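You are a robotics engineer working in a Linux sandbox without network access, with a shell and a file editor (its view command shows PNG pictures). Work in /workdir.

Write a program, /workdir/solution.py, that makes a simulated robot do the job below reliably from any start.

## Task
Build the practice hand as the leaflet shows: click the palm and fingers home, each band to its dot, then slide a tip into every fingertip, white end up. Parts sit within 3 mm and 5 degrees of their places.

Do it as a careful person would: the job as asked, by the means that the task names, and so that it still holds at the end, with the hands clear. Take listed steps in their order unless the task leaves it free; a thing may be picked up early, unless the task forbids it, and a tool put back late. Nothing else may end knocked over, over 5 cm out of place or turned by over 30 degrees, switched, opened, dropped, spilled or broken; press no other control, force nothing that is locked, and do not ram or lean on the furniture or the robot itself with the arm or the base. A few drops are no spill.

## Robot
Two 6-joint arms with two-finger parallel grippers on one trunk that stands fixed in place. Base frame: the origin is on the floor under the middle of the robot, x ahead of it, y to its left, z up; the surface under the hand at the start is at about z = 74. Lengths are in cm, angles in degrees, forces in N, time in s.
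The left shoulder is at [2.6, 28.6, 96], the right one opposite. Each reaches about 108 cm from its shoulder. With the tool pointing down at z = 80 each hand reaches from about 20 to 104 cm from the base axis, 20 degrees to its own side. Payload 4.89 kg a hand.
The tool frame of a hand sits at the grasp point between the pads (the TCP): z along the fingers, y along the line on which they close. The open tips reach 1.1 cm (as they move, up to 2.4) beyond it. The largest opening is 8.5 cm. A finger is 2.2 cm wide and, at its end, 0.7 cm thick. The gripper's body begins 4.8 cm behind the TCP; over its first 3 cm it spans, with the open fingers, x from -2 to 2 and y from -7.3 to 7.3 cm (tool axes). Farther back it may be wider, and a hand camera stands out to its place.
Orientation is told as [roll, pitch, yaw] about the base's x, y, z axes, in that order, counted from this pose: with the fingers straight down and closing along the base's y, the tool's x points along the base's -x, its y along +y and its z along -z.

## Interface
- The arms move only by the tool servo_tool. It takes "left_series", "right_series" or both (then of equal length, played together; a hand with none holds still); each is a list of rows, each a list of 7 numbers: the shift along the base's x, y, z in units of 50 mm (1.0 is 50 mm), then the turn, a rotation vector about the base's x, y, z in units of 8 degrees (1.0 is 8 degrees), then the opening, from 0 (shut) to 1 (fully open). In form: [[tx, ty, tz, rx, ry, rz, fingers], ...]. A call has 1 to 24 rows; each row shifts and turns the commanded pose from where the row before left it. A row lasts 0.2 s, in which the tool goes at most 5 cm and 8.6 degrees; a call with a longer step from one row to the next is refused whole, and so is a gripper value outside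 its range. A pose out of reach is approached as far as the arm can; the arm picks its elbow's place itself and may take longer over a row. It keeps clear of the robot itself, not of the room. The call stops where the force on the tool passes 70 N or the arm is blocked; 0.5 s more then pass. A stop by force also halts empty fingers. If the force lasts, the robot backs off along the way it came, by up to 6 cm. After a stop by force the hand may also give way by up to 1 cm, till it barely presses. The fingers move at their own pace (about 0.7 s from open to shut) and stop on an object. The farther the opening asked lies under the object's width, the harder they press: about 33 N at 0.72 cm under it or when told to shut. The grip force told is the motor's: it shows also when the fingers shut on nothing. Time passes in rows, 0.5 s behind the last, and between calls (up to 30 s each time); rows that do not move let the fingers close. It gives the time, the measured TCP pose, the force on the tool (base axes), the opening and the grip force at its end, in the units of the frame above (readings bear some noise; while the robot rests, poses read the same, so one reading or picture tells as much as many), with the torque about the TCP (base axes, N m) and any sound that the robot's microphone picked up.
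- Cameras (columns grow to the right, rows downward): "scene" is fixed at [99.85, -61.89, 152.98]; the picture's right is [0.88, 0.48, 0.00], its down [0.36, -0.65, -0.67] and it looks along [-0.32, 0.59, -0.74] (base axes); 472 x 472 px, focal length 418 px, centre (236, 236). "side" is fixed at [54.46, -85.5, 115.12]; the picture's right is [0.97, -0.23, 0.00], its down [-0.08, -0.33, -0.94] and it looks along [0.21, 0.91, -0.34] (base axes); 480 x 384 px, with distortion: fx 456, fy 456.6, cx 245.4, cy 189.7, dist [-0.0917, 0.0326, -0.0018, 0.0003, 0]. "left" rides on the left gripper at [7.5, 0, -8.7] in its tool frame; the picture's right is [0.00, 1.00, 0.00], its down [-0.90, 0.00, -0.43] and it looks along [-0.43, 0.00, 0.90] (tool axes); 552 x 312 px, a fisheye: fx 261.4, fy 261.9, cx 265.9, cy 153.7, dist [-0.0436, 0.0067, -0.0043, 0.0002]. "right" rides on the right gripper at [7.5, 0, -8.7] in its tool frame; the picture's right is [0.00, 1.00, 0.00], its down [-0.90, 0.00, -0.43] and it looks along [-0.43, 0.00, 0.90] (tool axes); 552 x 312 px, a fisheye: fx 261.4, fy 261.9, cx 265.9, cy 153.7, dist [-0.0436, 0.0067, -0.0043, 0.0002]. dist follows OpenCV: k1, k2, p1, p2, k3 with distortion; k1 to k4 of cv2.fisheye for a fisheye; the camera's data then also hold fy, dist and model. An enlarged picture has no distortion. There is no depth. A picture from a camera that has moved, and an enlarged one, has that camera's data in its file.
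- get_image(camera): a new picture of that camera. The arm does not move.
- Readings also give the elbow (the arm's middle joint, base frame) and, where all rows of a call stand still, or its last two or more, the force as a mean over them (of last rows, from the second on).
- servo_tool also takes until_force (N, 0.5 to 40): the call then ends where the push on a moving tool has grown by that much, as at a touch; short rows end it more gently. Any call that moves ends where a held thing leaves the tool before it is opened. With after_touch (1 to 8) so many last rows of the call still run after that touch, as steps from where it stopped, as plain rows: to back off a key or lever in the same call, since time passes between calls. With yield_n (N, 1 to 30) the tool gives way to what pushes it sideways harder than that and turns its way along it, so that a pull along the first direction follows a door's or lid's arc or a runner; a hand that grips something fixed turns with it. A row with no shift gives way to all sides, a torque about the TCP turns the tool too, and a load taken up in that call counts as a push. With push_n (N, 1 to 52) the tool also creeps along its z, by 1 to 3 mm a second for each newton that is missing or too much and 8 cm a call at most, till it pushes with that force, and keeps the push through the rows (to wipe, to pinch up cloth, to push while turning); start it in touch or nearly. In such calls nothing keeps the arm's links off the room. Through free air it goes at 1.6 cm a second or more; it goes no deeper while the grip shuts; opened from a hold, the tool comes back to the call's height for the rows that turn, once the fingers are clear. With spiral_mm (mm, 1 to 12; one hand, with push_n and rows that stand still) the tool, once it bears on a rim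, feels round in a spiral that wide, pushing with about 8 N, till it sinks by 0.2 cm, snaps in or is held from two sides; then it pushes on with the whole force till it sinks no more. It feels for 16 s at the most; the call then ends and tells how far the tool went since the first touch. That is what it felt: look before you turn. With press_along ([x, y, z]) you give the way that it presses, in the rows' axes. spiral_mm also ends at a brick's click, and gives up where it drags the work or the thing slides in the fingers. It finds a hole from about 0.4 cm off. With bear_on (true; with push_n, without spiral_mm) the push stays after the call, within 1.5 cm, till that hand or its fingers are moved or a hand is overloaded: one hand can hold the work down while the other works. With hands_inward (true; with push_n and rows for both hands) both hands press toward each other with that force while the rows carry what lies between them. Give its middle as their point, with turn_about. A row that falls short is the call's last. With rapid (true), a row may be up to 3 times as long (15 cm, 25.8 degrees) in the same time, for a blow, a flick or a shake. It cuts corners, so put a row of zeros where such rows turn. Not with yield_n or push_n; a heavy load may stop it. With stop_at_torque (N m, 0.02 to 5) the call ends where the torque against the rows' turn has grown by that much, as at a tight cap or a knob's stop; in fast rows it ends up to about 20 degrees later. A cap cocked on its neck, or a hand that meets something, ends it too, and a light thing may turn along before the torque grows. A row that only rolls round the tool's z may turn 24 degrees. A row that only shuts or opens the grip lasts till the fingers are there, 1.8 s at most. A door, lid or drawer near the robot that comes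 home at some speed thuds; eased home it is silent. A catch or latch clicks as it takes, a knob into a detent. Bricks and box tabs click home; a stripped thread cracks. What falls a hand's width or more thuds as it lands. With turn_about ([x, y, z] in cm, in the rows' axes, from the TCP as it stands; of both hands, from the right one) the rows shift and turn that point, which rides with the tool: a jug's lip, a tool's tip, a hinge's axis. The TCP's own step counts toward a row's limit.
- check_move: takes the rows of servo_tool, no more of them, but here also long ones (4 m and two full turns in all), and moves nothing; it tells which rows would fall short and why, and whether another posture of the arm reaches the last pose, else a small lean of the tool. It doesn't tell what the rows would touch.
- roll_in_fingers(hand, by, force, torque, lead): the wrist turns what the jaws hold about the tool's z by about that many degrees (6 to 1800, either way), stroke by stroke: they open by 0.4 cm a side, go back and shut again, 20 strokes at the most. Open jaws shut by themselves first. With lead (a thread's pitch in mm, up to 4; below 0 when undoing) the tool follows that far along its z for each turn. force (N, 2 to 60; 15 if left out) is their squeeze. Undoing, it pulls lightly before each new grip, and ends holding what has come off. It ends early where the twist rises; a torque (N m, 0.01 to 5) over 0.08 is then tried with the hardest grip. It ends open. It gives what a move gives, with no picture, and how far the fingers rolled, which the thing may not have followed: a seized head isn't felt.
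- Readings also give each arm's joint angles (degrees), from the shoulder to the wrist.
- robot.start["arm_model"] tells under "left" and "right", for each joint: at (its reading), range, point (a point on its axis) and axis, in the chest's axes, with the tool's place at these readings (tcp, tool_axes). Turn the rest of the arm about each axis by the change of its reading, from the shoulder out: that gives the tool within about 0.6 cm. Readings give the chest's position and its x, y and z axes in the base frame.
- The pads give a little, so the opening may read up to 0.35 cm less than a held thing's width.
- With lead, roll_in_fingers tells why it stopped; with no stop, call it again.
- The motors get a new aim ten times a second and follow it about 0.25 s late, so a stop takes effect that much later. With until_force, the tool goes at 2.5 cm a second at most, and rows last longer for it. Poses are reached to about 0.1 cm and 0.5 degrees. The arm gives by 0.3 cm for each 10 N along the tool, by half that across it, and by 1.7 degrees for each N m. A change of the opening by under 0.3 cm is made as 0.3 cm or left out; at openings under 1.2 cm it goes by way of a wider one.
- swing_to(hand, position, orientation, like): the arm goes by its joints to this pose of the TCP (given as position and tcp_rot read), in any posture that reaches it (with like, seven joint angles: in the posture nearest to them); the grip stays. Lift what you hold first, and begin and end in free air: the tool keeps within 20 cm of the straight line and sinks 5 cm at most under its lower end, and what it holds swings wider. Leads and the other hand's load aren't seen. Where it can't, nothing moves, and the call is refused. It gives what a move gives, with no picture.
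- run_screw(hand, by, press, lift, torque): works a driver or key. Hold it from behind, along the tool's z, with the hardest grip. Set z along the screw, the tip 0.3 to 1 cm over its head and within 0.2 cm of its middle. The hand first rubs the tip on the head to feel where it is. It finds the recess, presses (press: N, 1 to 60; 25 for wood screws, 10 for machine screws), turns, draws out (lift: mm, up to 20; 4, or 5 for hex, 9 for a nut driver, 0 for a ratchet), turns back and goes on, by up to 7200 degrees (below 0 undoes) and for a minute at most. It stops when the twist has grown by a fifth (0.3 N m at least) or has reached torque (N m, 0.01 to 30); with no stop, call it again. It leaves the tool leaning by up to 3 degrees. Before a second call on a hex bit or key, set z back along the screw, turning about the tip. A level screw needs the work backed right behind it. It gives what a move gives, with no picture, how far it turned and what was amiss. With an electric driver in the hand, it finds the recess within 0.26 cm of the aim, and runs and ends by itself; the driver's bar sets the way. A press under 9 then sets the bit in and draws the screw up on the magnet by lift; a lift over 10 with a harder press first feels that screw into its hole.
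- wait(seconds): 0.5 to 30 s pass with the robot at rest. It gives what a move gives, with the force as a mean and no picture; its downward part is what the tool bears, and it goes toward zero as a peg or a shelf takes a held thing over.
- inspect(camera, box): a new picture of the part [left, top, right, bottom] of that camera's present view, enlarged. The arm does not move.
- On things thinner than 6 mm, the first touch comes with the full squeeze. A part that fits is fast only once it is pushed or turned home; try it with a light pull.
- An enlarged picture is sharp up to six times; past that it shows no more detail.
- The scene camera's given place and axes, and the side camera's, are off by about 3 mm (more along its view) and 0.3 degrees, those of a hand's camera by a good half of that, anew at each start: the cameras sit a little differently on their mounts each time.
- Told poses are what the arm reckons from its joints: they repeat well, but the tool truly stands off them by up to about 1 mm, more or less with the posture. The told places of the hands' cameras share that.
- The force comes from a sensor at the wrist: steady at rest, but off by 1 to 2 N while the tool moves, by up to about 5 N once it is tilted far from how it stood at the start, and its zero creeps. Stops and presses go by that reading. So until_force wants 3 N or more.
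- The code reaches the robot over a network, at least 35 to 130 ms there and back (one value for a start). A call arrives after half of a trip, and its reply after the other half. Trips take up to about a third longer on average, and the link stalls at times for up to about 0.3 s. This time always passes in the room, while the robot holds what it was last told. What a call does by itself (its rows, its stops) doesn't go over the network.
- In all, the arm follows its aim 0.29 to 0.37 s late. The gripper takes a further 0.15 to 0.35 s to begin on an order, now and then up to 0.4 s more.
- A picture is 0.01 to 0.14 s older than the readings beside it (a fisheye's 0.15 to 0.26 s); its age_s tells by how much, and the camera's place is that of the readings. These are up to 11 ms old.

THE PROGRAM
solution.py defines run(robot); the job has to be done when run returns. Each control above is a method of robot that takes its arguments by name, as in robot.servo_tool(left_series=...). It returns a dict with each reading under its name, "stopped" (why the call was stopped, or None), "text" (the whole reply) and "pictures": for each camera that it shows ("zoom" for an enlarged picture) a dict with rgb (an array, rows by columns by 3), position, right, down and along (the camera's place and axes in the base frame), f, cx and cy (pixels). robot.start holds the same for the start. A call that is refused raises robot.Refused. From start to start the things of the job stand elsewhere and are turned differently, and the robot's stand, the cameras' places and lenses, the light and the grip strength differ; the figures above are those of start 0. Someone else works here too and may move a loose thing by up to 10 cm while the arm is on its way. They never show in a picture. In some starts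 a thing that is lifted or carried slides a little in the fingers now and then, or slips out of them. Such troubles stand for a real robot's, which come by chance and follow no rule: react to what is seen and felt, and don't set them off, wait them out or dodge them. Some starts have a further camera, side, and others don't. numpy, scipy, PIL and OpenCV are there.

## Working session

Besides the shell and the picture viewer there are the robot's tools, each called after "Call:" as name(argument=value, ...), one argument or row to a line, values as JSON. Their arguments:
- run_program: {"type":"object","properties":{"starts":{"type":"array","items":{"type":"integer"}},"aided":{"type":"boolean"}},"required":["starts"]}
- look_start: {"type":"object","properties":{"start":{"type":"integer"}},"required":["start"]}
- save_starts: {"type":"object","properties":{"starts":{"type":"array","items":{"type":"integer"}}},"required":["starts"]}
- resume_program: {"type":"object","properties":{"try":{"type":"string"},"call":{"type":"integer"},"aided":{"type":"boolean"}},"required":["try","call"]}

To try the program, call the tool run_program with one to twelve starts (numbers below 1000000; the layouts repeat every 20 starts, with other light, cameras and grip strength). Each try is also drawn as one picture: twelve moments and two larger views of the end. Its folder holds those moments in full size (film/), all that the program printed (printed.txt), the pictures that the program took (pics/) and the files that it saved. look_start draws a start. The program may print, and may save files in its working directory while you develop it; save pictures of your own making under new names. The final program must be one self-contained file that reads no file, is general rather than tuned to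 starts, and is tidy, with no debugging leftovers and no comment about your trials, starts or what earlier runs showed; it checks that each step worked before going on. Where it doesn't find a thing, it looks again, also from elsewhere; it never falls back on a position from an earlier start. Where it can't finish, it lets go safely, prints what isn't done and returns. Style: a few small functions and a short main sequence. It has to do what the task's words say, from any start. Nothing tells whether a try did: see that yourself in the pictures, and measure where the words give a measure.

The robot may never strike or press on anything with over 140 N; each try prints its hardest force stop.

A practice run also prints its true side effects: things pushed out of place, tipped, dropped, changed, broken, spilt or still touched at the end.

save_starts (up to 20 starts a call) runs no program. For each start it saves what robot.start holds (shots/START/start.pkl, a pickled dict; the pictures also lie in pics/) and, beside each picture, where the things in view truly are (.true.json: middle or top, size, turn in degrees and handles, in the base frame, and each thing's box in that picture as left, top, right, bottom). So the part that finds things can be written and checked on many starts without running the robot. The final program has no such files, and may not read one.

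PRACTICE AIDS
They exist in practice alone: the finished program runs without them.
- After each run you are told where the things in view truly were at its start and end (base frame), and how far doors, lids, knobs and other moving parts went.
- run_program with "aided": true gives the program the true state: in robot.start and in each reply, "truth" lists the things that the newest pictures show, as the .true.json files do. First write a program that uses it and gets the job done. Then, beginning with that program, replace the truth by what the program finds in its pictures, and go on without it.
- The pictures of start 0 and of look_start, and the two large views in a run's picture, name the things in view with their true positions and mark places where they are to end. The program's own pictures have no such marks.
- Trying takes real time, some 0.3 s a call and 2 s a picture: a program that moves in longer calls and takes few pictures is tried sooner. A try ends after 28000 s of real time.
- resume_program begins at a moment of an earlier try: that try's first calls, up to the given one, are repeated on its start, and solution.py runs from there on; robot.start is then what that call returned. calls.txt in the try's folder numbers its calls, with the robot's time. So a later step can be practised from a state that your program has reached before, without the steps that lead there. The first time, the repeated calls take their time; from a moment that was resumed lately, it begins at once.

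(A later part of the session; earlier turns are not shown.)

View /workdir/v/scenes0.png

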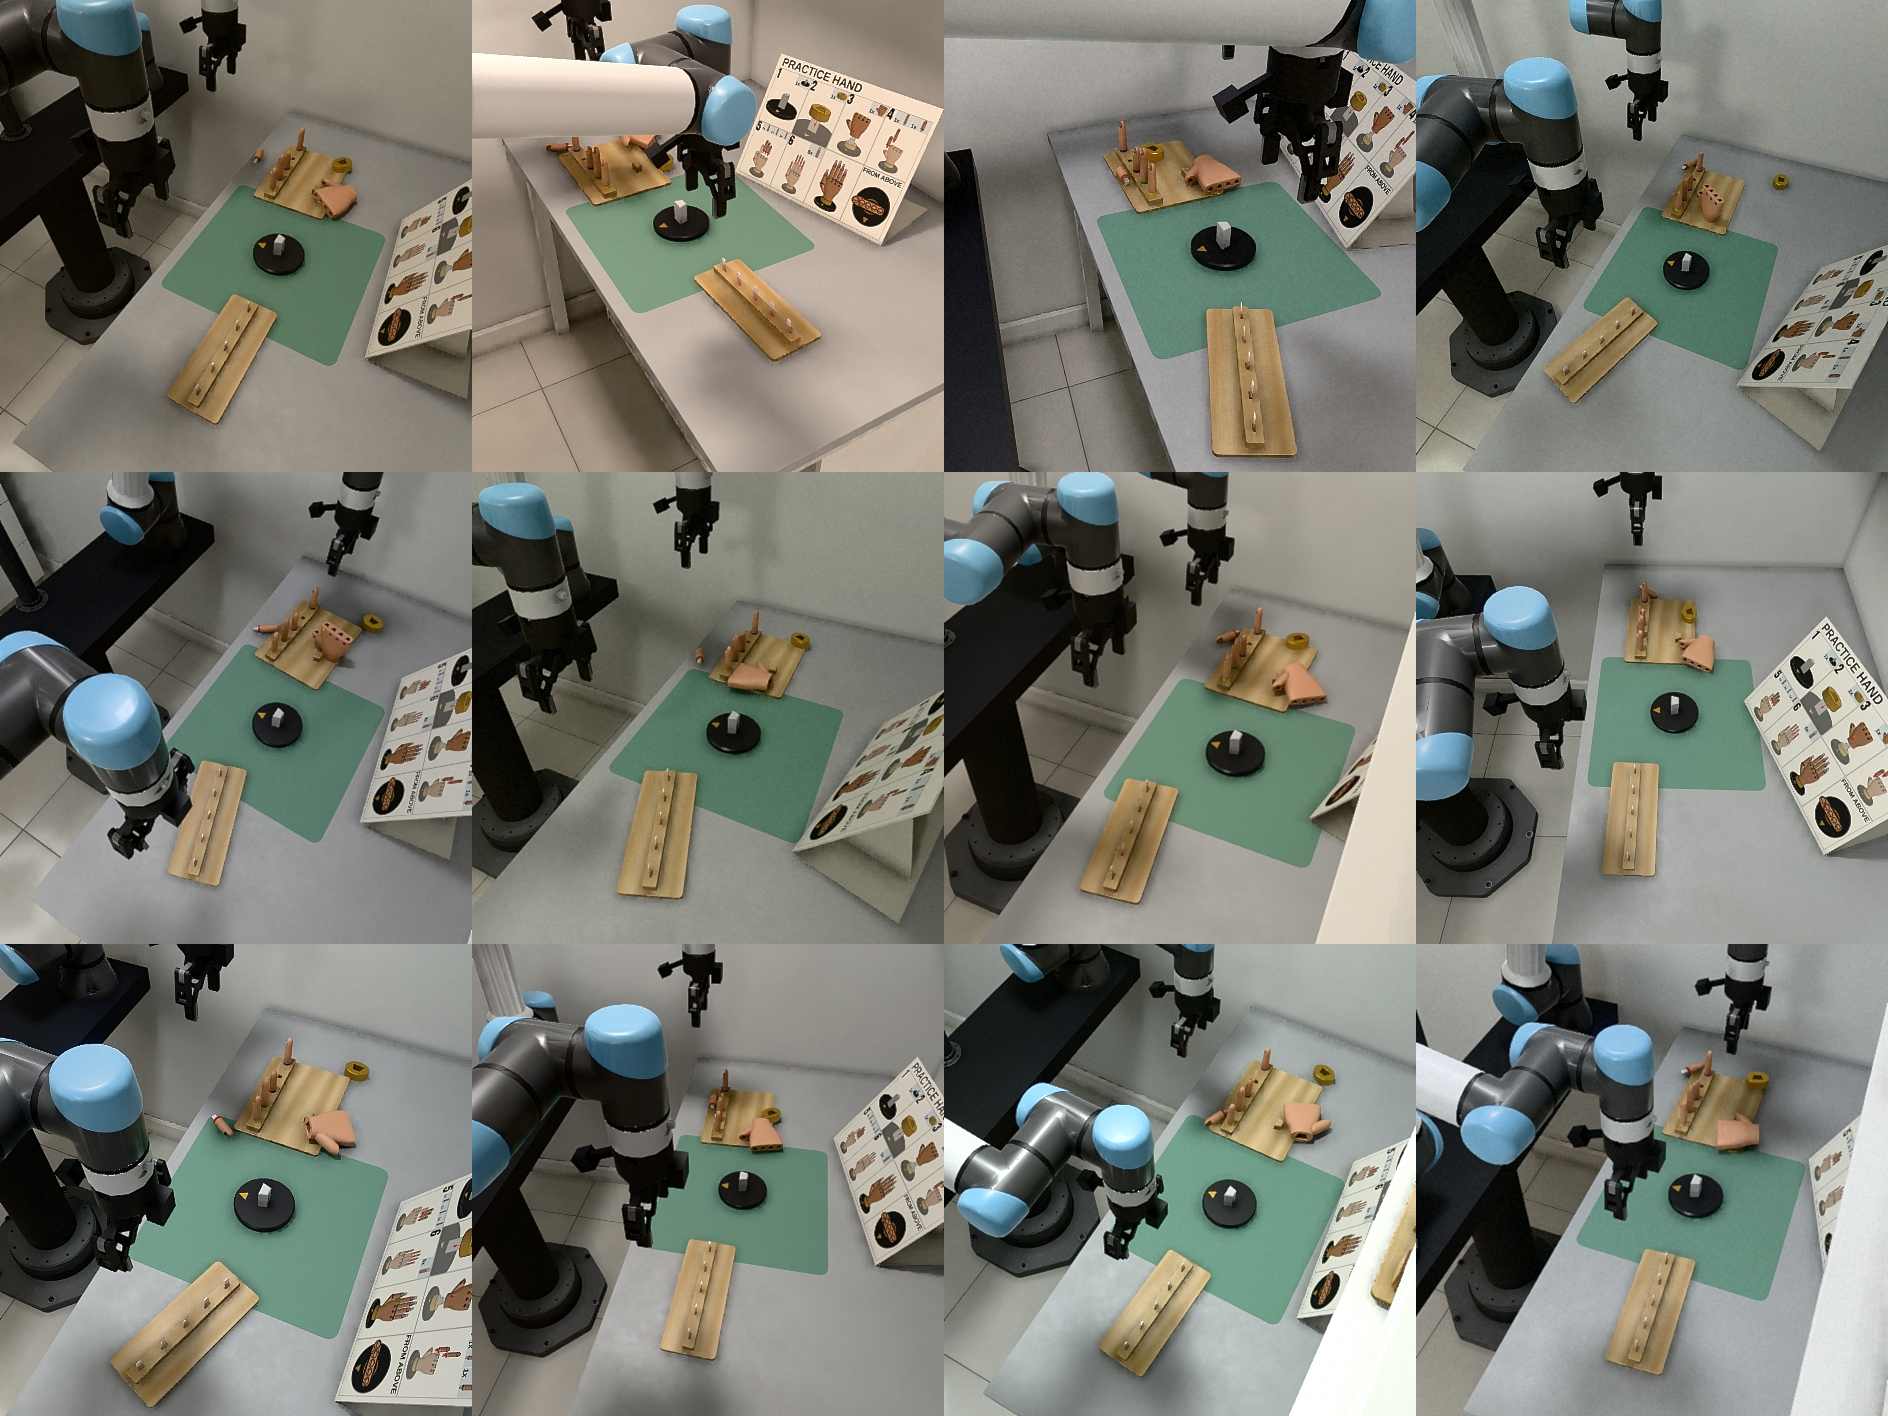

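View /workdir/v/scenes12.png

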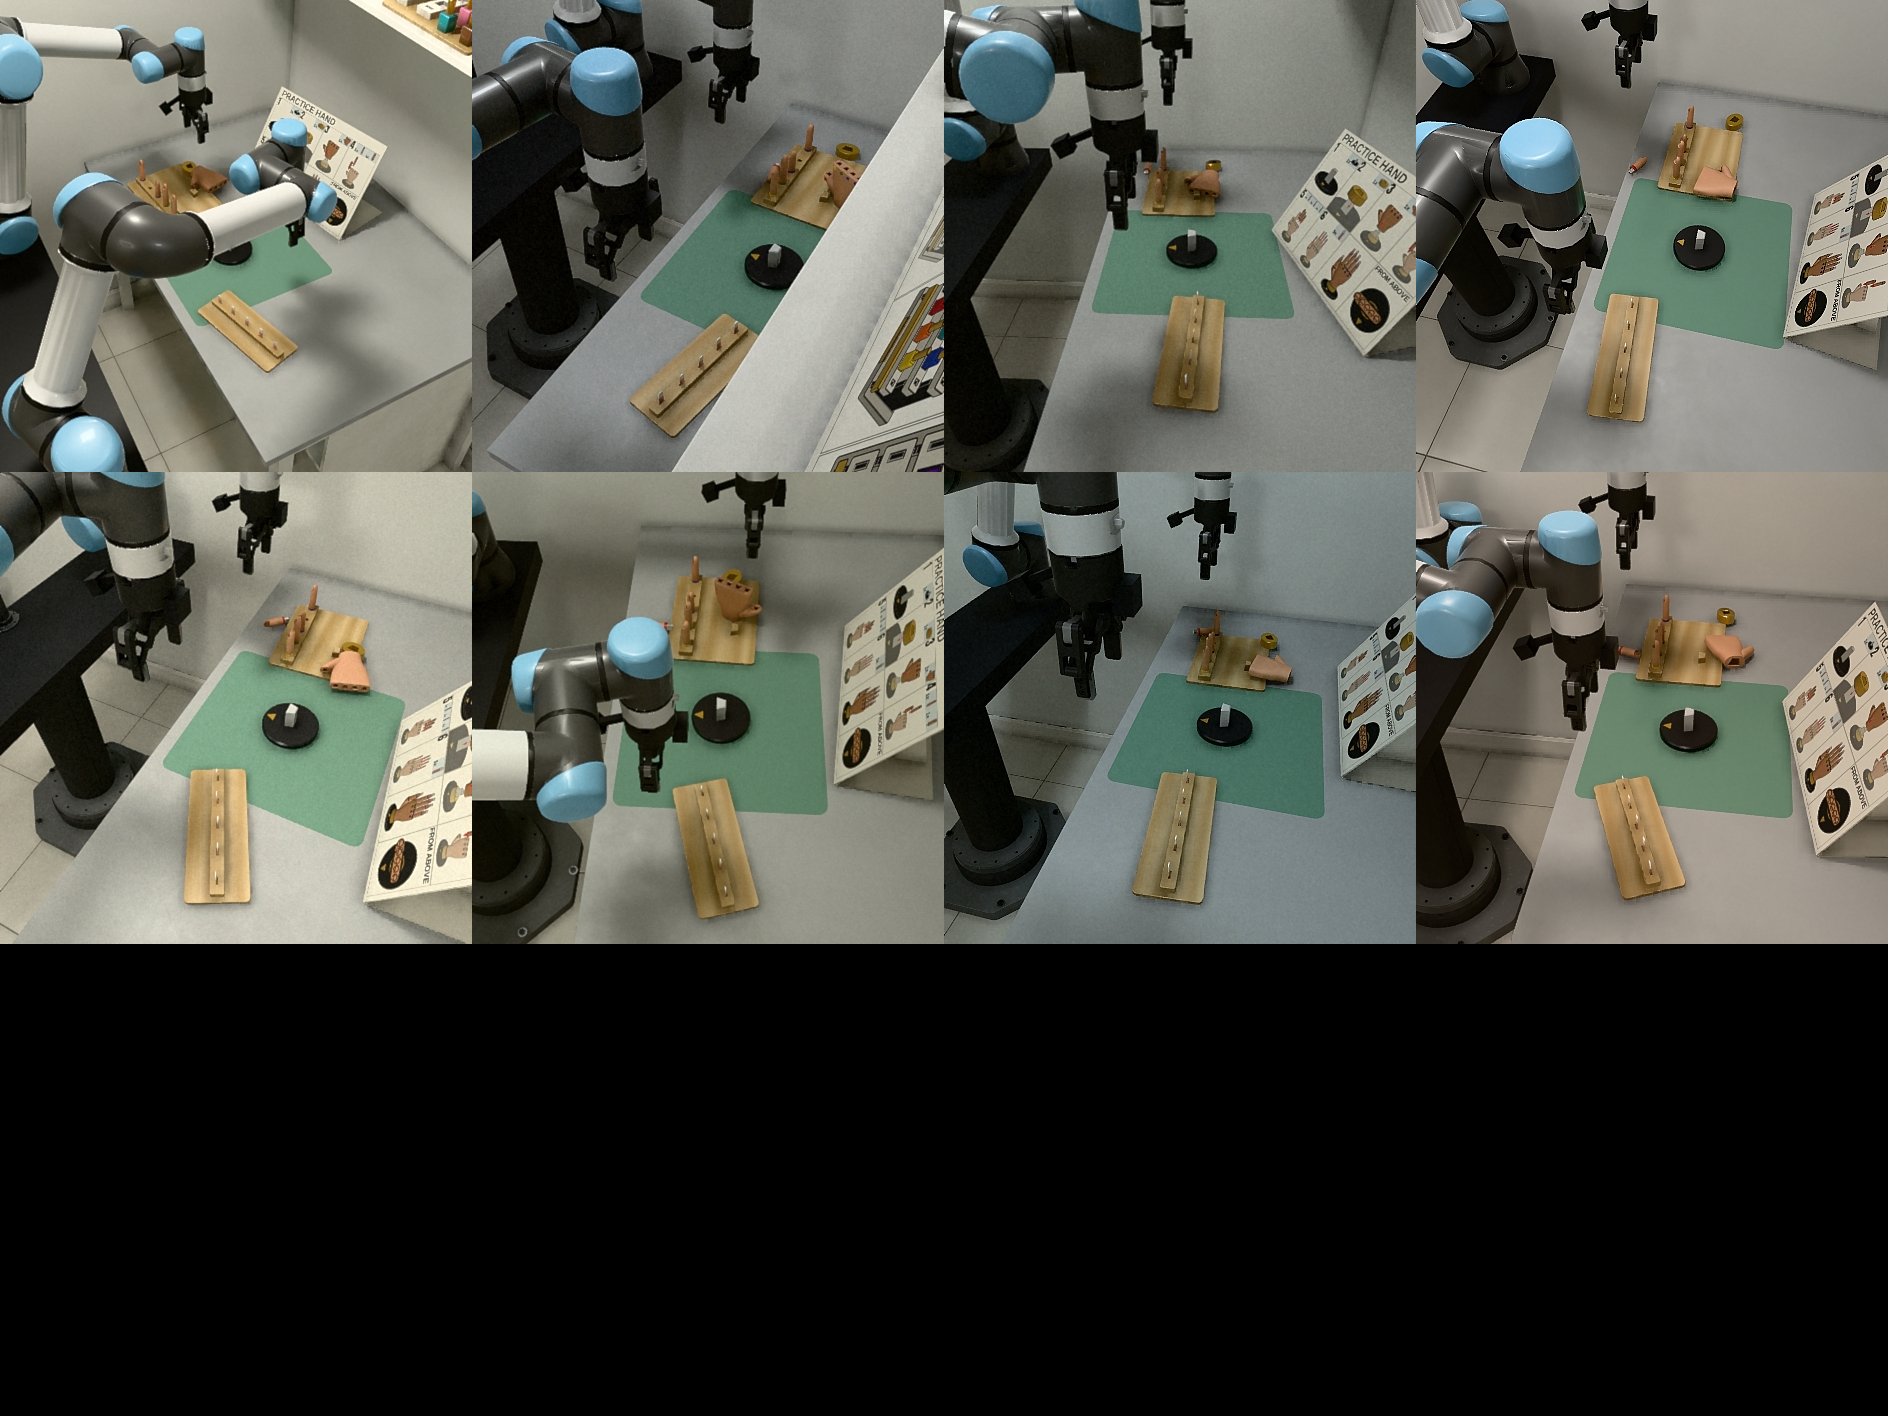

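```bash
cd /workdir; mkdir -p dev; cat > dev/base0.py <<'EOF'
import numpy as np, cv2, pickle, os, time
from scipy.spatial.transform import Rotation as Rot
R0 = np.diag([-1., 1., -1.])
def rot(axis, deg):
    a = np.asarray(axis, float)
    return Rot.from_rotvec(a / np.linalg.norm(a) * np.radians(deg)).as_matrix()
X, Y, Z = np.eye(3)
def rpy(r, p, y): return Rot.from_euler('xyz', [r, p, y], degrees=True).as_matrix() @ R0
class Arm:
    def __init__(s, robot, side):
        s.robot, s.side = robot, side
        s.take(robot.start); s.grip = min(1, s.opening / 8.5)
    def take(s, r):
        s.r = r
        s.p = np.array(r[s.side + '_position'], float)
        s.R = rpy(*r[s.side + '_tcp_rot'])
        s.opening = r[s.side + '_opening']
        s.force = np.array(r[s.side + '_ft_force'])
    def move(s, p=None, R=None, grip=None, step=4.0, turn=8.0, **kw):
        p = s.p if p is None else np.asarray(p, float)
        R = s.R if R is None else R
        if grip is not None: s.grip = grip
        d = p - s.p; w = np.degrees(Rot.from_matrix(R @ s.R.T).as_rotvec())
        n = int(max(1, np.ceil(np.linalg.norm(d) / step), np.ceil(np.linalg.norm(w) / turn)))
        rows = [[*map(float, d / n / 5), *map(float, w / n / 8), float(s.grip)]] * n
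        for i in range(0, n, 24):
            r = s.robot.servo_tool(**{s.side + '_series': rows[i:i + 24]}, **kw)
            s.take(r)
            if r['stopped']: print('STOPPED', r['stopped']); break
        return r
def save(name, pic, **kw):
    pickle.dump(dict(pic, **kw), open(name + '.pkl', 'wb'))
    cv2.imwrite(name + '.png', pic['rgb'][..., ::-1])
EOF
cat > dev/e1.py <<'EOF'
def run(robot):
    print(os.getcwd(), os.listdir('.'))
    L, Rr = Arm(robot, 'left'), Arm(robot, 'right')
    print(robot.start.keys())
    r = L.move([70, 15, 105], rpy(0, -30, 0))
    print(r['text']); print(r.keys(), r['pictures'].keys())
    r = robot.get_image(camera='left'); print(r['text']); print(r.keys(), r['pictures'].keys())
    save('a', r['pictures']['left'])
    r = robot.inspect(camera='left', box=[170, 40, 370, 200]); print(r['text']); print({k: (v.shape if k=='rgb' else v) for k, v in r['pictures']['zoom'].items()})
    save('az', r['pictures']['zoom'])
    r = robot.inspect(camera='scene', box=[270, 50, 472, 250]); print({k: (v.shape if k=='rgb' else v) for k, v in r['pictures']['zoom'].items()})
    save('sz', r['pictures']['zoom'])
    r = robot.inspect(camera='scene', box=[280, 60, 380, 150]); print({k: (v.shape if k=='rgb' else v) for k, v in r['pictures']['zoom'].items()})
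    save('sz2', r['pictures']['zoom'])
    r = robot.inspect(camera='left', box=[250, 100, 290, 140]); print({k: (v.shape if k=='rgb' else v) for k, v in r['pictures']['zoom'].items()})
    r = robot.inspect(camera='left', box=[0, 0, 552, 312]); print({k: (v.shape if k=='rgb' else v) for k, v in r['pictures']['zoom'].items()})
    save('az3', r['pictures']['zoom'])
    print(r['text'])
EOF
cat dev/base0.py dev/e1.py > solution.py
```

```text
(no output)
```

Call:
run_program(
  starts=[1],
  aided=true,
)

```text
start 1: the program ran to its end; ended at 3 s after 7 calls; force stops 0; side effects: none; picture: runs/002_start1/film.png
truly, at the start (base frame, cm): hand stand middle [73.3, 9.0, 77.1], turned -90.0 degrees; gold wrist cuff middle [81.3, 33.6, 75.5], turned -116.0 degrees; long french tip middle [72.4, -10.8, 77.0], turned -86.0 degrees; long french tip middle [72.7, -15.8, 77.0], turned -86.0 degrees; long french tip middle [73.2, -20.8, 77.0], turned -86.0 degrees; long french tip middle [73.5, -25.8, 77.0], turned -86.0 degrees; long french tip middle [73.7, -30.8, 77.0], turned -86.0 degrees; practice palm middle [79.9, 48.1, 76.3], turned 44.0 degrees; practice thumb middle [61.3, 54.3, 75.0], turned 157.0 degrees; index finger middle [63.8, 28.2, 79.4], turned -90.0 degrees; middle finger middle [63.8, 33.2, 79.8], turned -90.0 degrees; ring finger middle [63.8, 48.2, 79.5], turned -90.0 degrees; little finger middle [63.8, 38.2, 78.7], turned -90.0 degrees; right practice hand parts board middle [73.1, -20.8, 75.1], turned -86.0 degrees; left practice hand parts board middle [69.3, 38.2, 75.3], turned -90.0 degrees
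truly, at the end (base frame, cm): hand stand middle [73.3, 9.0, 77.1], turned -90.0 degrees; gold wrist cuff middle [81.3, 33.6, 75.5], turned -116.0 degrees; long french tip middle [72.4, -10.8, 77.0], turned -86.0 degrees; long french tip middle [72.7, -15.8, 77.0], turned -86.0 degrees; long french tip middle [73.2, -20.8, 77.0], turned -86.0 degrees; long french tip middle [73.5, -25.8, 77.0], turned -86.0 degrees; long french tip middle [73.7, -30.8, 77.0], turned -86.0 degrees; practice palm middle [79.9, 48.1, 76.3], turned 44.0 degrees; practice thumb middle [61.3, 54.3, 75.0], turned 157.0 degrees; index finger middle [63.8, 28.2, 79.4], turned -90.0 degrees; middle finger middle [63.8, 33.2, 79.8], turned -90.0 degrees; ring finger middle [63.8, 48.2, 79.5], turned -90.0 degrees; little finger middle [63.8, 38.2, 78.7], turned -90.0 degrees; right practice hand parts board middle [73.1, -20.8, 75.1], turned -86.0 degrees; left practice hand parts board middle [69.3, 38.2, 75.3], turned -90.0 degrees
.1
left_joint angles: [14.2, 16.9, 0.0, 96.5, 142.4, 97.0, 12.4]
left_elbow: [17.81, 38.29, 136.71]
right_position: [64.32, -17.88, 99.94]
right_tcp_rot: [0.0, 0.0, 0.0]
right_ft_force: [-0.4, 0.2, 0.1]
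right_moment: [-0.02, -0.05, -0.01]
right_opening: 8.5
right_gripper_force: 0.1
right_joint angles: [10.2, 19.7, 0.0, 87.9, 107.6, 90.0, 10.2]
right_elbow: [19.99, -38.8, 136.02]
left joints allow a turn about the tool's z of: [180.0, -160.0]
chest position: [-0.02, 0.02, 96.0]
chest axes: [[1.0, 0.0, 0.0001], [0.0, 1.0, 0.0], [-0.0001, 0.0, 1.0]]
dict_keys(['stopped', 'text', 'time', 'left_position', 'left_tcp_rot', 'left_ft_force', 'left_moment', 'left_opening', 'left_gripper_force', 'left_joint angles', 'left_elbow', 'right_position', 'right_tcp_rot', 'right_ft_force', 'right_moment', 'right_opening', 'right_gripper_force', 'right_joint angles', 'right_elbow', "left joints allow a turn about the tool's z of", 'chest position', 'chest axes', 'truth', 'pictures']) dict_keys([])
taken
dict_keys(['stopped', 'text', 'taken', 'truth', 'pictures']) dict_keys(['left'])
2.40 times; it has an f, cx and cy of its own
{'position': array([ 59.28,  15.  , 108.79]), 'right': array([ 4.e-04,  1.e+00, -7.e-04]), 'down': array([5.699e-01, 3.000e-04, 8.217e-01]), 'along': array([ 8.217e-01, -7.000e-04, -5.699e-01]), 'f': 627.4, 'cx': 263.0, 'cy': 373.5, 'age_s': 0.19, 'rgb': (552, 552, 3)}
{'position': array([ 21.81, -94.25, 157.97]), 'right': array([ 0.8725, -0.4887,  0.    ]), 'down': array([-0.2939, -0.5247, -0.799 ]), 'along': array([ 0.3904,  0.6971, -0.6014]), 'f': 1515.1, 'cx': -79.4, 'cy': 437.0, 'age_s': 0.121, 'rgb': (472, 472, 3)}
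{'position': array([ 21.81, -94.25, 157.97]), 'right': array([ 0.8725, -0.4887,  0.    ]), 'down': array([-0.2939, -0.5247, -0.799 ]), 'along': array([ 0.3904,  0.6971, -0.6014]), 'f': 3060.5, 'cx': -207.7, 'cy': 854.3, 'age_s': 0.111, 'rgb': (472, 472, 3)}
{'position': array([ 59.28,  14.99, 108.79]), 'right': array([ 4.e-04,  1.e+00, -7.e-04]), 'down': array([5.698e-01, 3.000e-04, 8.218e-01]), 'along': array([ 8.218e-01, -7.000e-04, -5.698e-01]), 'f': 2059.2, 'cx': 242.8, 'cy': 545.3, 'age_s': 0.192, 'rgb': (552, 552, 3)}
{'position': array([ 59.27,  15.  , 108.79]), 'right': array([ 4.e-04,  1.e+00, -7.e-04]), 'down': array([5.698e-01, 4.000e-04, 8.218e-01]), 'along': array([ 8.218e-01, -7.000e-04, -5.698e-01]), 'f': 128.7, 'cx': 275.8, 'cy': 275.8, 'age_s': 0.205, 'rgb': (552, 552, 3)}
0.49 times; it has an f, cx and cy of its own
```

```bash
cd /workdir; ls -R runs/002_start1; head -30 runs/002_start1/printed.txt; cat runs/002_start1/calls.txt; ls
```

```text
runs/002_start1:
a.pkl
a.png
az.pkl
az.png
az3.pkl
az3.png
calls.txt
film
film.png
pics
printed.txt
solution.py
sz.pkl
sz.png
sz2.pkl
sz2.png

runs/002_start1/film:
00_0s.png
01_0s.png
02_0s.png
03_0s.png
04_0s.png
05_0s.png
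06_3s.png
07_3s.png
08_3s.png
09_3s.png
10_3s.png
11_3s.png

runs/002_start1/pics:
000_left.json
000_left.png
000_right.json
000_right.png
000_scene.json
000_scene.png
000_side.json
000_side.png
002_left.json
002_left.png
003_zoom.json
003_zoom.png
004_zoom.json
004_zoom.png
005_zoom.json
005_zoom.png
006_zoom.json
006_zoom.png
007_zoom.json
007_zoom.png
/workdir/runs/002_start1 ['.link', 'solution.py', 'printed.txt', 'pics']
dict_keys(['stopped', 'text', 'time', 'left_position', 'left_tcp_rot', 'left_ft_force', 'left_moment', 'left_opening', 'left_gripper_force', 'left_joint angles', 'left_elbow', 'right_position', 'right_tcp_rot', 'right_ft_force', 'right_moment', 'right_opening', 'right_gripper_force', 'right_joint angles', 'right_elbow', 'chest position', 'chest axes', 'truth', 'pictures', 'arm_model'])
time: 2.3
left_position: [70.09, 15.06, 104.99]
left_tcp_rot: [0.0, -29.8, 0.1]
left_ft_force: [1.1, 0.5, 0.8]
left_moment: [-0.07, 0.21, -0.05]
left_opening: 8.5
left_gripper_force: 0.1
left_joint angles: [14.2, 16.9, 0.0, 96.5, 142.4, 97.0, 12.4]
left_elbow: [17.81, 38.29, 136.71]
right_position: [64.32, -17.88, 99.94]
right_tcp_rot: [0.0, 0.0, 0.0]
right_ft_force: [-0.4, 0.2, 0.1]
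right_moment: [-0.02, -0.05, -0.01]
right_opening: 8.5
right_gripper_force: 0.1
right_joint angles: [10.2, 19.7, 0.0, 87.9, 107.6, 90.0, 10.2]
right_elbow: [19.99, -38.8, 136.02]
left joints allow a turn about the tool's z of: [180.0, -160.0]
chest position: [-0.02, 0.02, 96.0]
chest axes: [[1.0, 0.0, 0.0001], [0.0, 1.0, 0.0], [-0.0001, 0.0, 1.0]]
dict_keys(['stopped', 'text', 'time', 'left_position', 'left_tcp_rot', 'left_ft_force', 'left_moment', 'left_opening', 'left_gripper_force', 'left_joint angles', 'left_elbow', 'right_position', 'right_tcp_rot', 'right_ft_force', 'right_moment', 'right_opening', 'right_gripper_force', 'right_joint angles', 'right_elbow', "left joints allow a turn about the tool's z of", 'chest position', 'chest axes', 'truth', 'pictures']) dict_keys([])
taken
dict_keys(['stopped', 'text', 'taken', 'truth', 'pictures']) dict_keys(['left'])
2.40 times; it has an f, cx and cy of its own
{'position': array([ 59.28,  15.  , 108.79]), 'right': array([ 4.e-04,  1.e+00, -7.e-04]), 'down': array([5.699e-01, 3.000e-04, 8.217e-01]), 'along': array([ 8.217e-01, -7.000e-04, -5.699e-01]), 'f': 627.4, 'cx': 263.0, 'cy': 373.5, 'age_s': 0.19, 'rgb': (552, 552, 3)}
{'position': array([ 21.81, -94.25, 157.97]), 'right': array([ 0.8725, -0.4887,  0.    ]), 'down': array([-0.2939, -0.5247, -0.799 ]), 'along': array([ 0.3904,  0.6971, -0.6014]), 'f': 1515.1, 'cx': -79.4, 'cy': 437.0, 'age_s': 0.121, 'rgb': (472, 472, 3)}
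{'position': array([ 21.81, -94.25, 157.97]), 'right': array([ 0.8725, -0.4887,  0.    ]), 'down': array([-0.2939, -0.5247, -0.799 ]), 'along': array([ 0.3904,  0.6971, -0.6014]), 'f': 3060.5, 'cx': -207.7, 'cy': 854.3, 'age_s': 0.111, 'rgb': (472, 472, 3)}
{'position': array([ 59.28,  14.99, 108.79]), 'right': array([ 4.e-04,  1.e+00, -7.e-04]), 'down': array([5.698e-01, 3.000e-04, 8.218e-01]), 'along': array([ 8.218e-01, -7.000e-04, -5.698e-01]), 'f': 2059.2, 'cx': 242.8, 'cy': 545.3, 'age_s': 0.192, 'rgb': (552, 552, 3)}
1 2.3 s servo_tool
2 2.4 s get_image
3 2.5 s inspect
4 2.5 s inspect
5 2.6 s inspect
6 2.7 s inspect
7 2.8 s inspect
dev
pics
runs
shots
solution.py
start0
v
```

View /workdir/runs/002_start1/az.png

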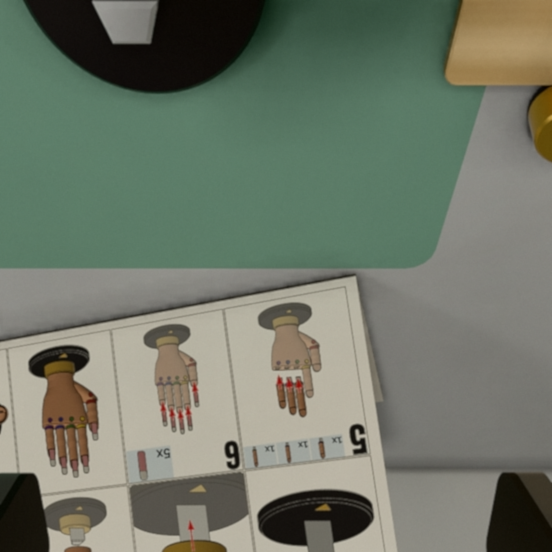

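View /workdir/runs/002_start1/sz.png

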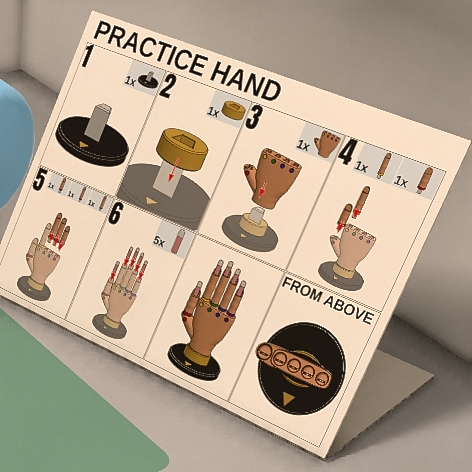

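```bash
cd /workdir; cat >> dev/base0.py <<'EOF'
CAM_P = np.array([7.5, 0, -8.7])
CAM_R = np.array([[0, 1, 0], [-0.902, 0, -0.431], [-0.431, 0, 0.902]]).T
def project(pic, P):
    P = np.atleast_2d(P) - pic['position']
    x, y, z = P @ pic['right'], P @ pic['down'], P @ pic['along']
    if pic.get('model') == 'fisheye':
        r = np.hypot(x, y) + 1e-9; t = np.arctan2(r, z); k = pic['dist']
        s = t * (1 + k[0] * t**2 + k[1] * t**4 + k[2] * t**6 + k[3] * t**8) / r
        return np.c_[pic['cx'] + pic['f'] * x * s, pic['cy'] + pic['fy'] * y * s]
    return np.c_[pic['cx'] + pic['f'] * x / z, pic['cy'] + pic.get('fy', pic['f']) * y / z]
def zoom(robot, arm, P, size):
    pic = dict(robot.start['pictures'][arm.side])
    C = arm.R @ CAM_R
    pic.update(position=arm.p + arm.R @ CAM_P, right=C[:, 0], down=C[:, 1], along=C[:, 2])
    u, v = project(pic, P)[0]
    h = size / np.linalg.norm(P - pic['position']) * pic['f'] / 2 / 1.15
    r = robot.inspect(camera=arm.side, box=[int(max(0, u - h)), int(max(0, v - h)), int(min(552, u + h)), int(min(312, v + h))])
    return r['pictures']['zoom']
def aim(arm, P, R, dist, off=15):
    """put the camera so that P is dist away, off degrees above the optical axis"""
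    C = R @ CAM_R
    d = C @ np.array([0, -np.sin(np.radians(off)), np.cos(np.radians(off))])
    return arm.move(np.asarray(P) - d * dist - R @ CAM_P, R)
def truth(robot):
    return {t['name'] : t for t in robot.start['truth']}
EOF
cat > dev/e1.py <<'EOF'
def run(robot):
    L, Rr = Arm(robot, 'left'), Arm(robot, 'right')
    print(robot.start['truth'])
    Rr.move([55,-40,105])
    L.move([70, 5, 105], rpy(0, -50, -15))
    pic = robot.get_image(camera='left')['pictures']['left']; save('a', pic)
    k=0
    for v in (60,130):
        for u in (150, 225, 300, 375):
            r = robot.inspect(camera='left', box=[u-45, v-45, u+45, v+45]); save(f'l{k}', r['pictures']['zoom']); k+=1
    P=np.array([73.3,9,78])
    aim(L,P,rpy(0,0,0),24,20); save('stand0', zoom(robot,L,P,14))
    aim(L,P+[0,0,2],rpy(0,25,0),24,0); save('stand1', zoom(robot,L,P+[0,0,2],5))
    P=np.array([81.3,33.6,76])
    L.move([70,25,100])
    aim(L,P,rpy(0,15,0),24,10); save('cuff', zoom(robot,L,P,9))
    P=np.array([79.9,48.1,76])
    aim(L,P,rpy(0,15,0),28,10); save('palm', zoom(robot,L,P,14))
    P=np.array([61.3,54.3,75])
    aim(L,P,rpy(0,15,0),28,10); save('thumb', zoom(robot,L,P,9))
    P=np.array([63.8,38.2,79])
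    aim(L,P,rpy(0,-35,0),30,10); save('fingers', zoom(robot,L,P,27))
    P=np.array([63.8,30.7,79.5])
    save('fingers2', zoom(robot,L,P,11))
    P=np.array([63.8,33.2,84.6])
    aim(L,P,rpy(0,15,0),18,10); save('ftop', zoom(robot,L,P,4))
    aim(L,P,rpy(0,-25,0),18,10); save('ftop2', zoom(robot,L,P,4))
    P=np.array([73.2,-20.8,77.5])
    aim(Rr,P,rpy(0,-25,0),22,10); save('tip', zoom(robot,Rr,P,6))
    aim(Rr,P,rpy(0,15,0),18,10); save('tip2', zoom(robot,Rr,P,4))
    aim(Rr,P,rpy(0,0,70),20,15); save('tip3', zoom(robot,Rr,P,6))
EOF
cat dev/base0.py dev/e1.py > solution.py
cat > dev/mont.py <<'EOF'
import sys, cv2, numpy as np
out, cols, size = sys.argv[1], int(sys.argv[2]), int(sys.argv[3])
ims=[]
for f in sys.argv[4:]:
    i=cv2.imread(f); s=size/max(i.shape[:2]); i=cv2.resize(i,None,fx=s,fy=s,interpolation=cv2.INTER_AREA if s<1 else cv2.INTER_CUBIC)
    c=np.zeros((size,size,3),np.uint8); c[:i.shape[0],:i.shape[1]]=i[:size,:size]
    cv2.putText(c,f.split('/')[-1][:-4],(3,14),0,0.5,(0,255,255),1); ims.append(c)
while len(ims)%cols: ims.append(ims[0]*0)
cv2.imwrite(out,np.vstack([np.hstack(ims[i:i+cols]) for i in range(0,len(ims),cols)]))
EOF
```

```text
(no output)
```

Call:
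run_program(
  starts=[1],
  aided=true,
)

```text
start 1: the program ran to its end; ended at 31 s after 35 calls; force stops 0; side effects: none; picture: runs/003_start1/film.png
truly, at the start (base frame, cm): hand stand middle [73.3, 9.0, 77.1], turned -90.0 degrees; gold wrist cuff middle [81.3, 33.6, 75.5], turned -116.0 degrees; long french tip middle [72.4, -10.8, 77.0], turned -86.0 degrees; long french tip middle [72.7, -15.8, 77.0], turned -86.0 degrees; long french tip middle [73.2, -20.8, 77.0], turned -86.0 degrees; long french tip middle [73.5, -25.8, 77.0], turned -86.0 degrees; long french tip middle [73.7, -30.8, 77.0], turned -86.0 degrees; practice palm middle [79.9, 48.1, 76.3], turned 44.0 degrees; practice thumb middle [61.3, 54.3, 75.0], turned 157.0 degrees; index finger middle [63.8, 28.2, 79.4], turned -90.0 degrees; middle finger middle [63.8, 33.2, 79.8], turned -90.0 degrees; ring finger middle [63.8, 48.2, 79.5], turned -90.0 degrees; little finger middle [63.8, 38.2, 78.7], turned -90.0 degrees; right practice hand parts board middle [73.1, -20.8, 75.1], turned -86.0 degrees; left practice hand parts board middle [69.3, 38.2, 75.3], turned -90.0 degrees
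truly, at the end (base frame, cm): hand stand middle [73.3, 9.0, 77.1], turned -90.0 degrees; gold wrist cuff middle [81.3, 33.6, 75.5], turned -116.0 degrees; long french tip middle [72.4, -10.8, 77.0], turned -86.0 degrees; long french tip middle [72.7, -15.8, 77.0], turned -86.0 degrees; long french tip middle [73.2, -20.8, 77.0], turned -86.0 degrees; long french tip middle [73.5, -25.8, 77.0], turned -86.0 degrees; long french tip middle [73.7, -30.8, 77.0], turned -86.0 degrees; practice palm middle [79.9, 48.1, 76.3], turned 44.0 degrees; practice thumb middle [61.3, 54.3, 75.0], turned 157.0 degrees; index finger middle [63.8, 28.2, 79.4], turned -90.0 degrees; middle finger middle [63.8, 33.2, 79.8], turned -90.0 degrees; ring finger middle [63.8, 48.2, 79.5], turned -90.0 degrees; little finger middle [63.8, 38.2, 78.7], turned -90.0 degrees; right practice hand parts board middle [73.1, -20.8, 75.1], turned -86.0 degrees; left practice hand parts board middle [69.3, 38.2, 75.3], turned -90.0 degrees; practice hand leaflet middle [109.9, 4.5, 87.3], turned -75.0 degrees
[{'name': 'hand stand', 'centre': [73.3, 9.0, 77.1], 'size': [12.2, 12.2, 6.2], 'yaw': -90.0, 'tilt': 0, 'foot_top_z': [74.0, 80.2]}, {'name': 'gold wrist cuff', 'centre': [81.3, 33.6, 75.5], 'size': [5.9, 4.5, 2.2], 'yaw': -116.0, 'tilt': 11, 'foot_top_z': [73.8, 77.2]}, {'name': 'long french tip', 'centre': [72.4, -10.8, 77.0], 'size': [1.1, 0.2, 4.0], 'yaw': -86.0, 'tilt': 2, 'foot_top_z': [75.0, 79.0]}, {'name': 'long french tip', 'centre': [72.7, -15.8, 77.0], 'size': [1.1, 0.2, 4.0], 'yaw': -86.0, 'tilt': 2, 'foot_top_z': [75.0, 79.0]}, {'name': 'long french tip', 'centre': [73.2, -20.8, 77.0], 'size': [1.1, 0.2, 4.0], 'yaw': -86.0, 'tilt': 2, 'foot_top_z': [75.0, 79.0]}, {'name': 'long french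 tip', 'centre': [73.5, -25.8, 77.0], 'size': [1.1, 0.2, 4.0], 'yaw': -86.0, 'tilt': 2, 'foot_top_z': [75.0, 79.0]}, {'name': 'long french tip', 'centre': [73.7, -30.8, 77.0], 'size': [1.1, 0.2, 4.0], 'yaw': -86.0, 'tilt': 2, 'foot_top_z': [75.0, 79.0]}, {'name': 'practice palm', 'centre': [79.9, 48.1, 76.3], 'size': [11.5, 3.7, 9.8], 'yaw': 44.0, 'tilt': 101, 'foot_top_z': [73.4, 79.3]}, {'name': 'practice thumb', 'centre': [61.3, 54.3, 75.0], 'size': [2.0, 2.0, 7.2], 'yaw': 157.0, 'tilt': 90, 'foot_top_z': [74.0, 76.0]}, {'name': 'index finger', 'centre': [63.8, 28.2, 79.4], 'size': [1.8, 1.8, 8.8], 'yaw': -90.0, 'tilt': 0, 'foot_top_z': [75.0, 83.8]}, {'name': 'middle finger', 'centre': [63.8, 33.2, 79.8], 'size': [1.8, 1.8, 9.6], 'yaw': -90.0, 'tilt': 0, 'foot_top_z': [75.0, 84.6]}, {'name': 'ring finger', 'centre': [63.8, 48.2, 79.5], 'size': [1.7, 1.7, 9.0], 'yaw': -90.0, 'tilt': 0, 'foot_top_z': [75.0, 84.0]}, {'name': 'little finger', 'centre': [63.8, 38.2, 78.7], 'size': [1.7, 1.7, 7.4], 'yaw': -90.0, 'tilt': 0, 'foot_top_z': [75.0, 82.4]}, {'name': 'right practice hand parts board', 'centre': [73.1, -20.8, 75.1], 'size': [26.0, 11.0, 2.2], 'yaw': -86.0, 'tilt': 0, 'foot_top_z': [74.0, 76.2]}, {'name': 'left practice hand parts board', 'centre': [69.3, 38.2, 75.3], 'size': [26.0, 20.0, 2.6], 'yaw': -90.0, 'tilt': 0, 'foot_top_z': [74.0, 76.6]}]
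```

```bash
cd /workdir/runs/003_start1; python3 -c "
import cv2
for k in range(8): cv2.imwrite(f'r{k}.png',cv2.imread(f'l{k}.png')[::-1,::-1])
"; python3 ../../dev/mont.py ../../v/m.png 4 480 r7.png r6.png r5.png r4.png r3.png r2.png r1.png r0.png;  python3 ../../dev/mont.py ../../v/m2.png 4 480 stand0.png stand1.png cuff.png palm.png thumb.png fingers.png fingers2.png ftop.png ftop2.png tip.png tip2.png tip3.png
```

```text
(no output)
```

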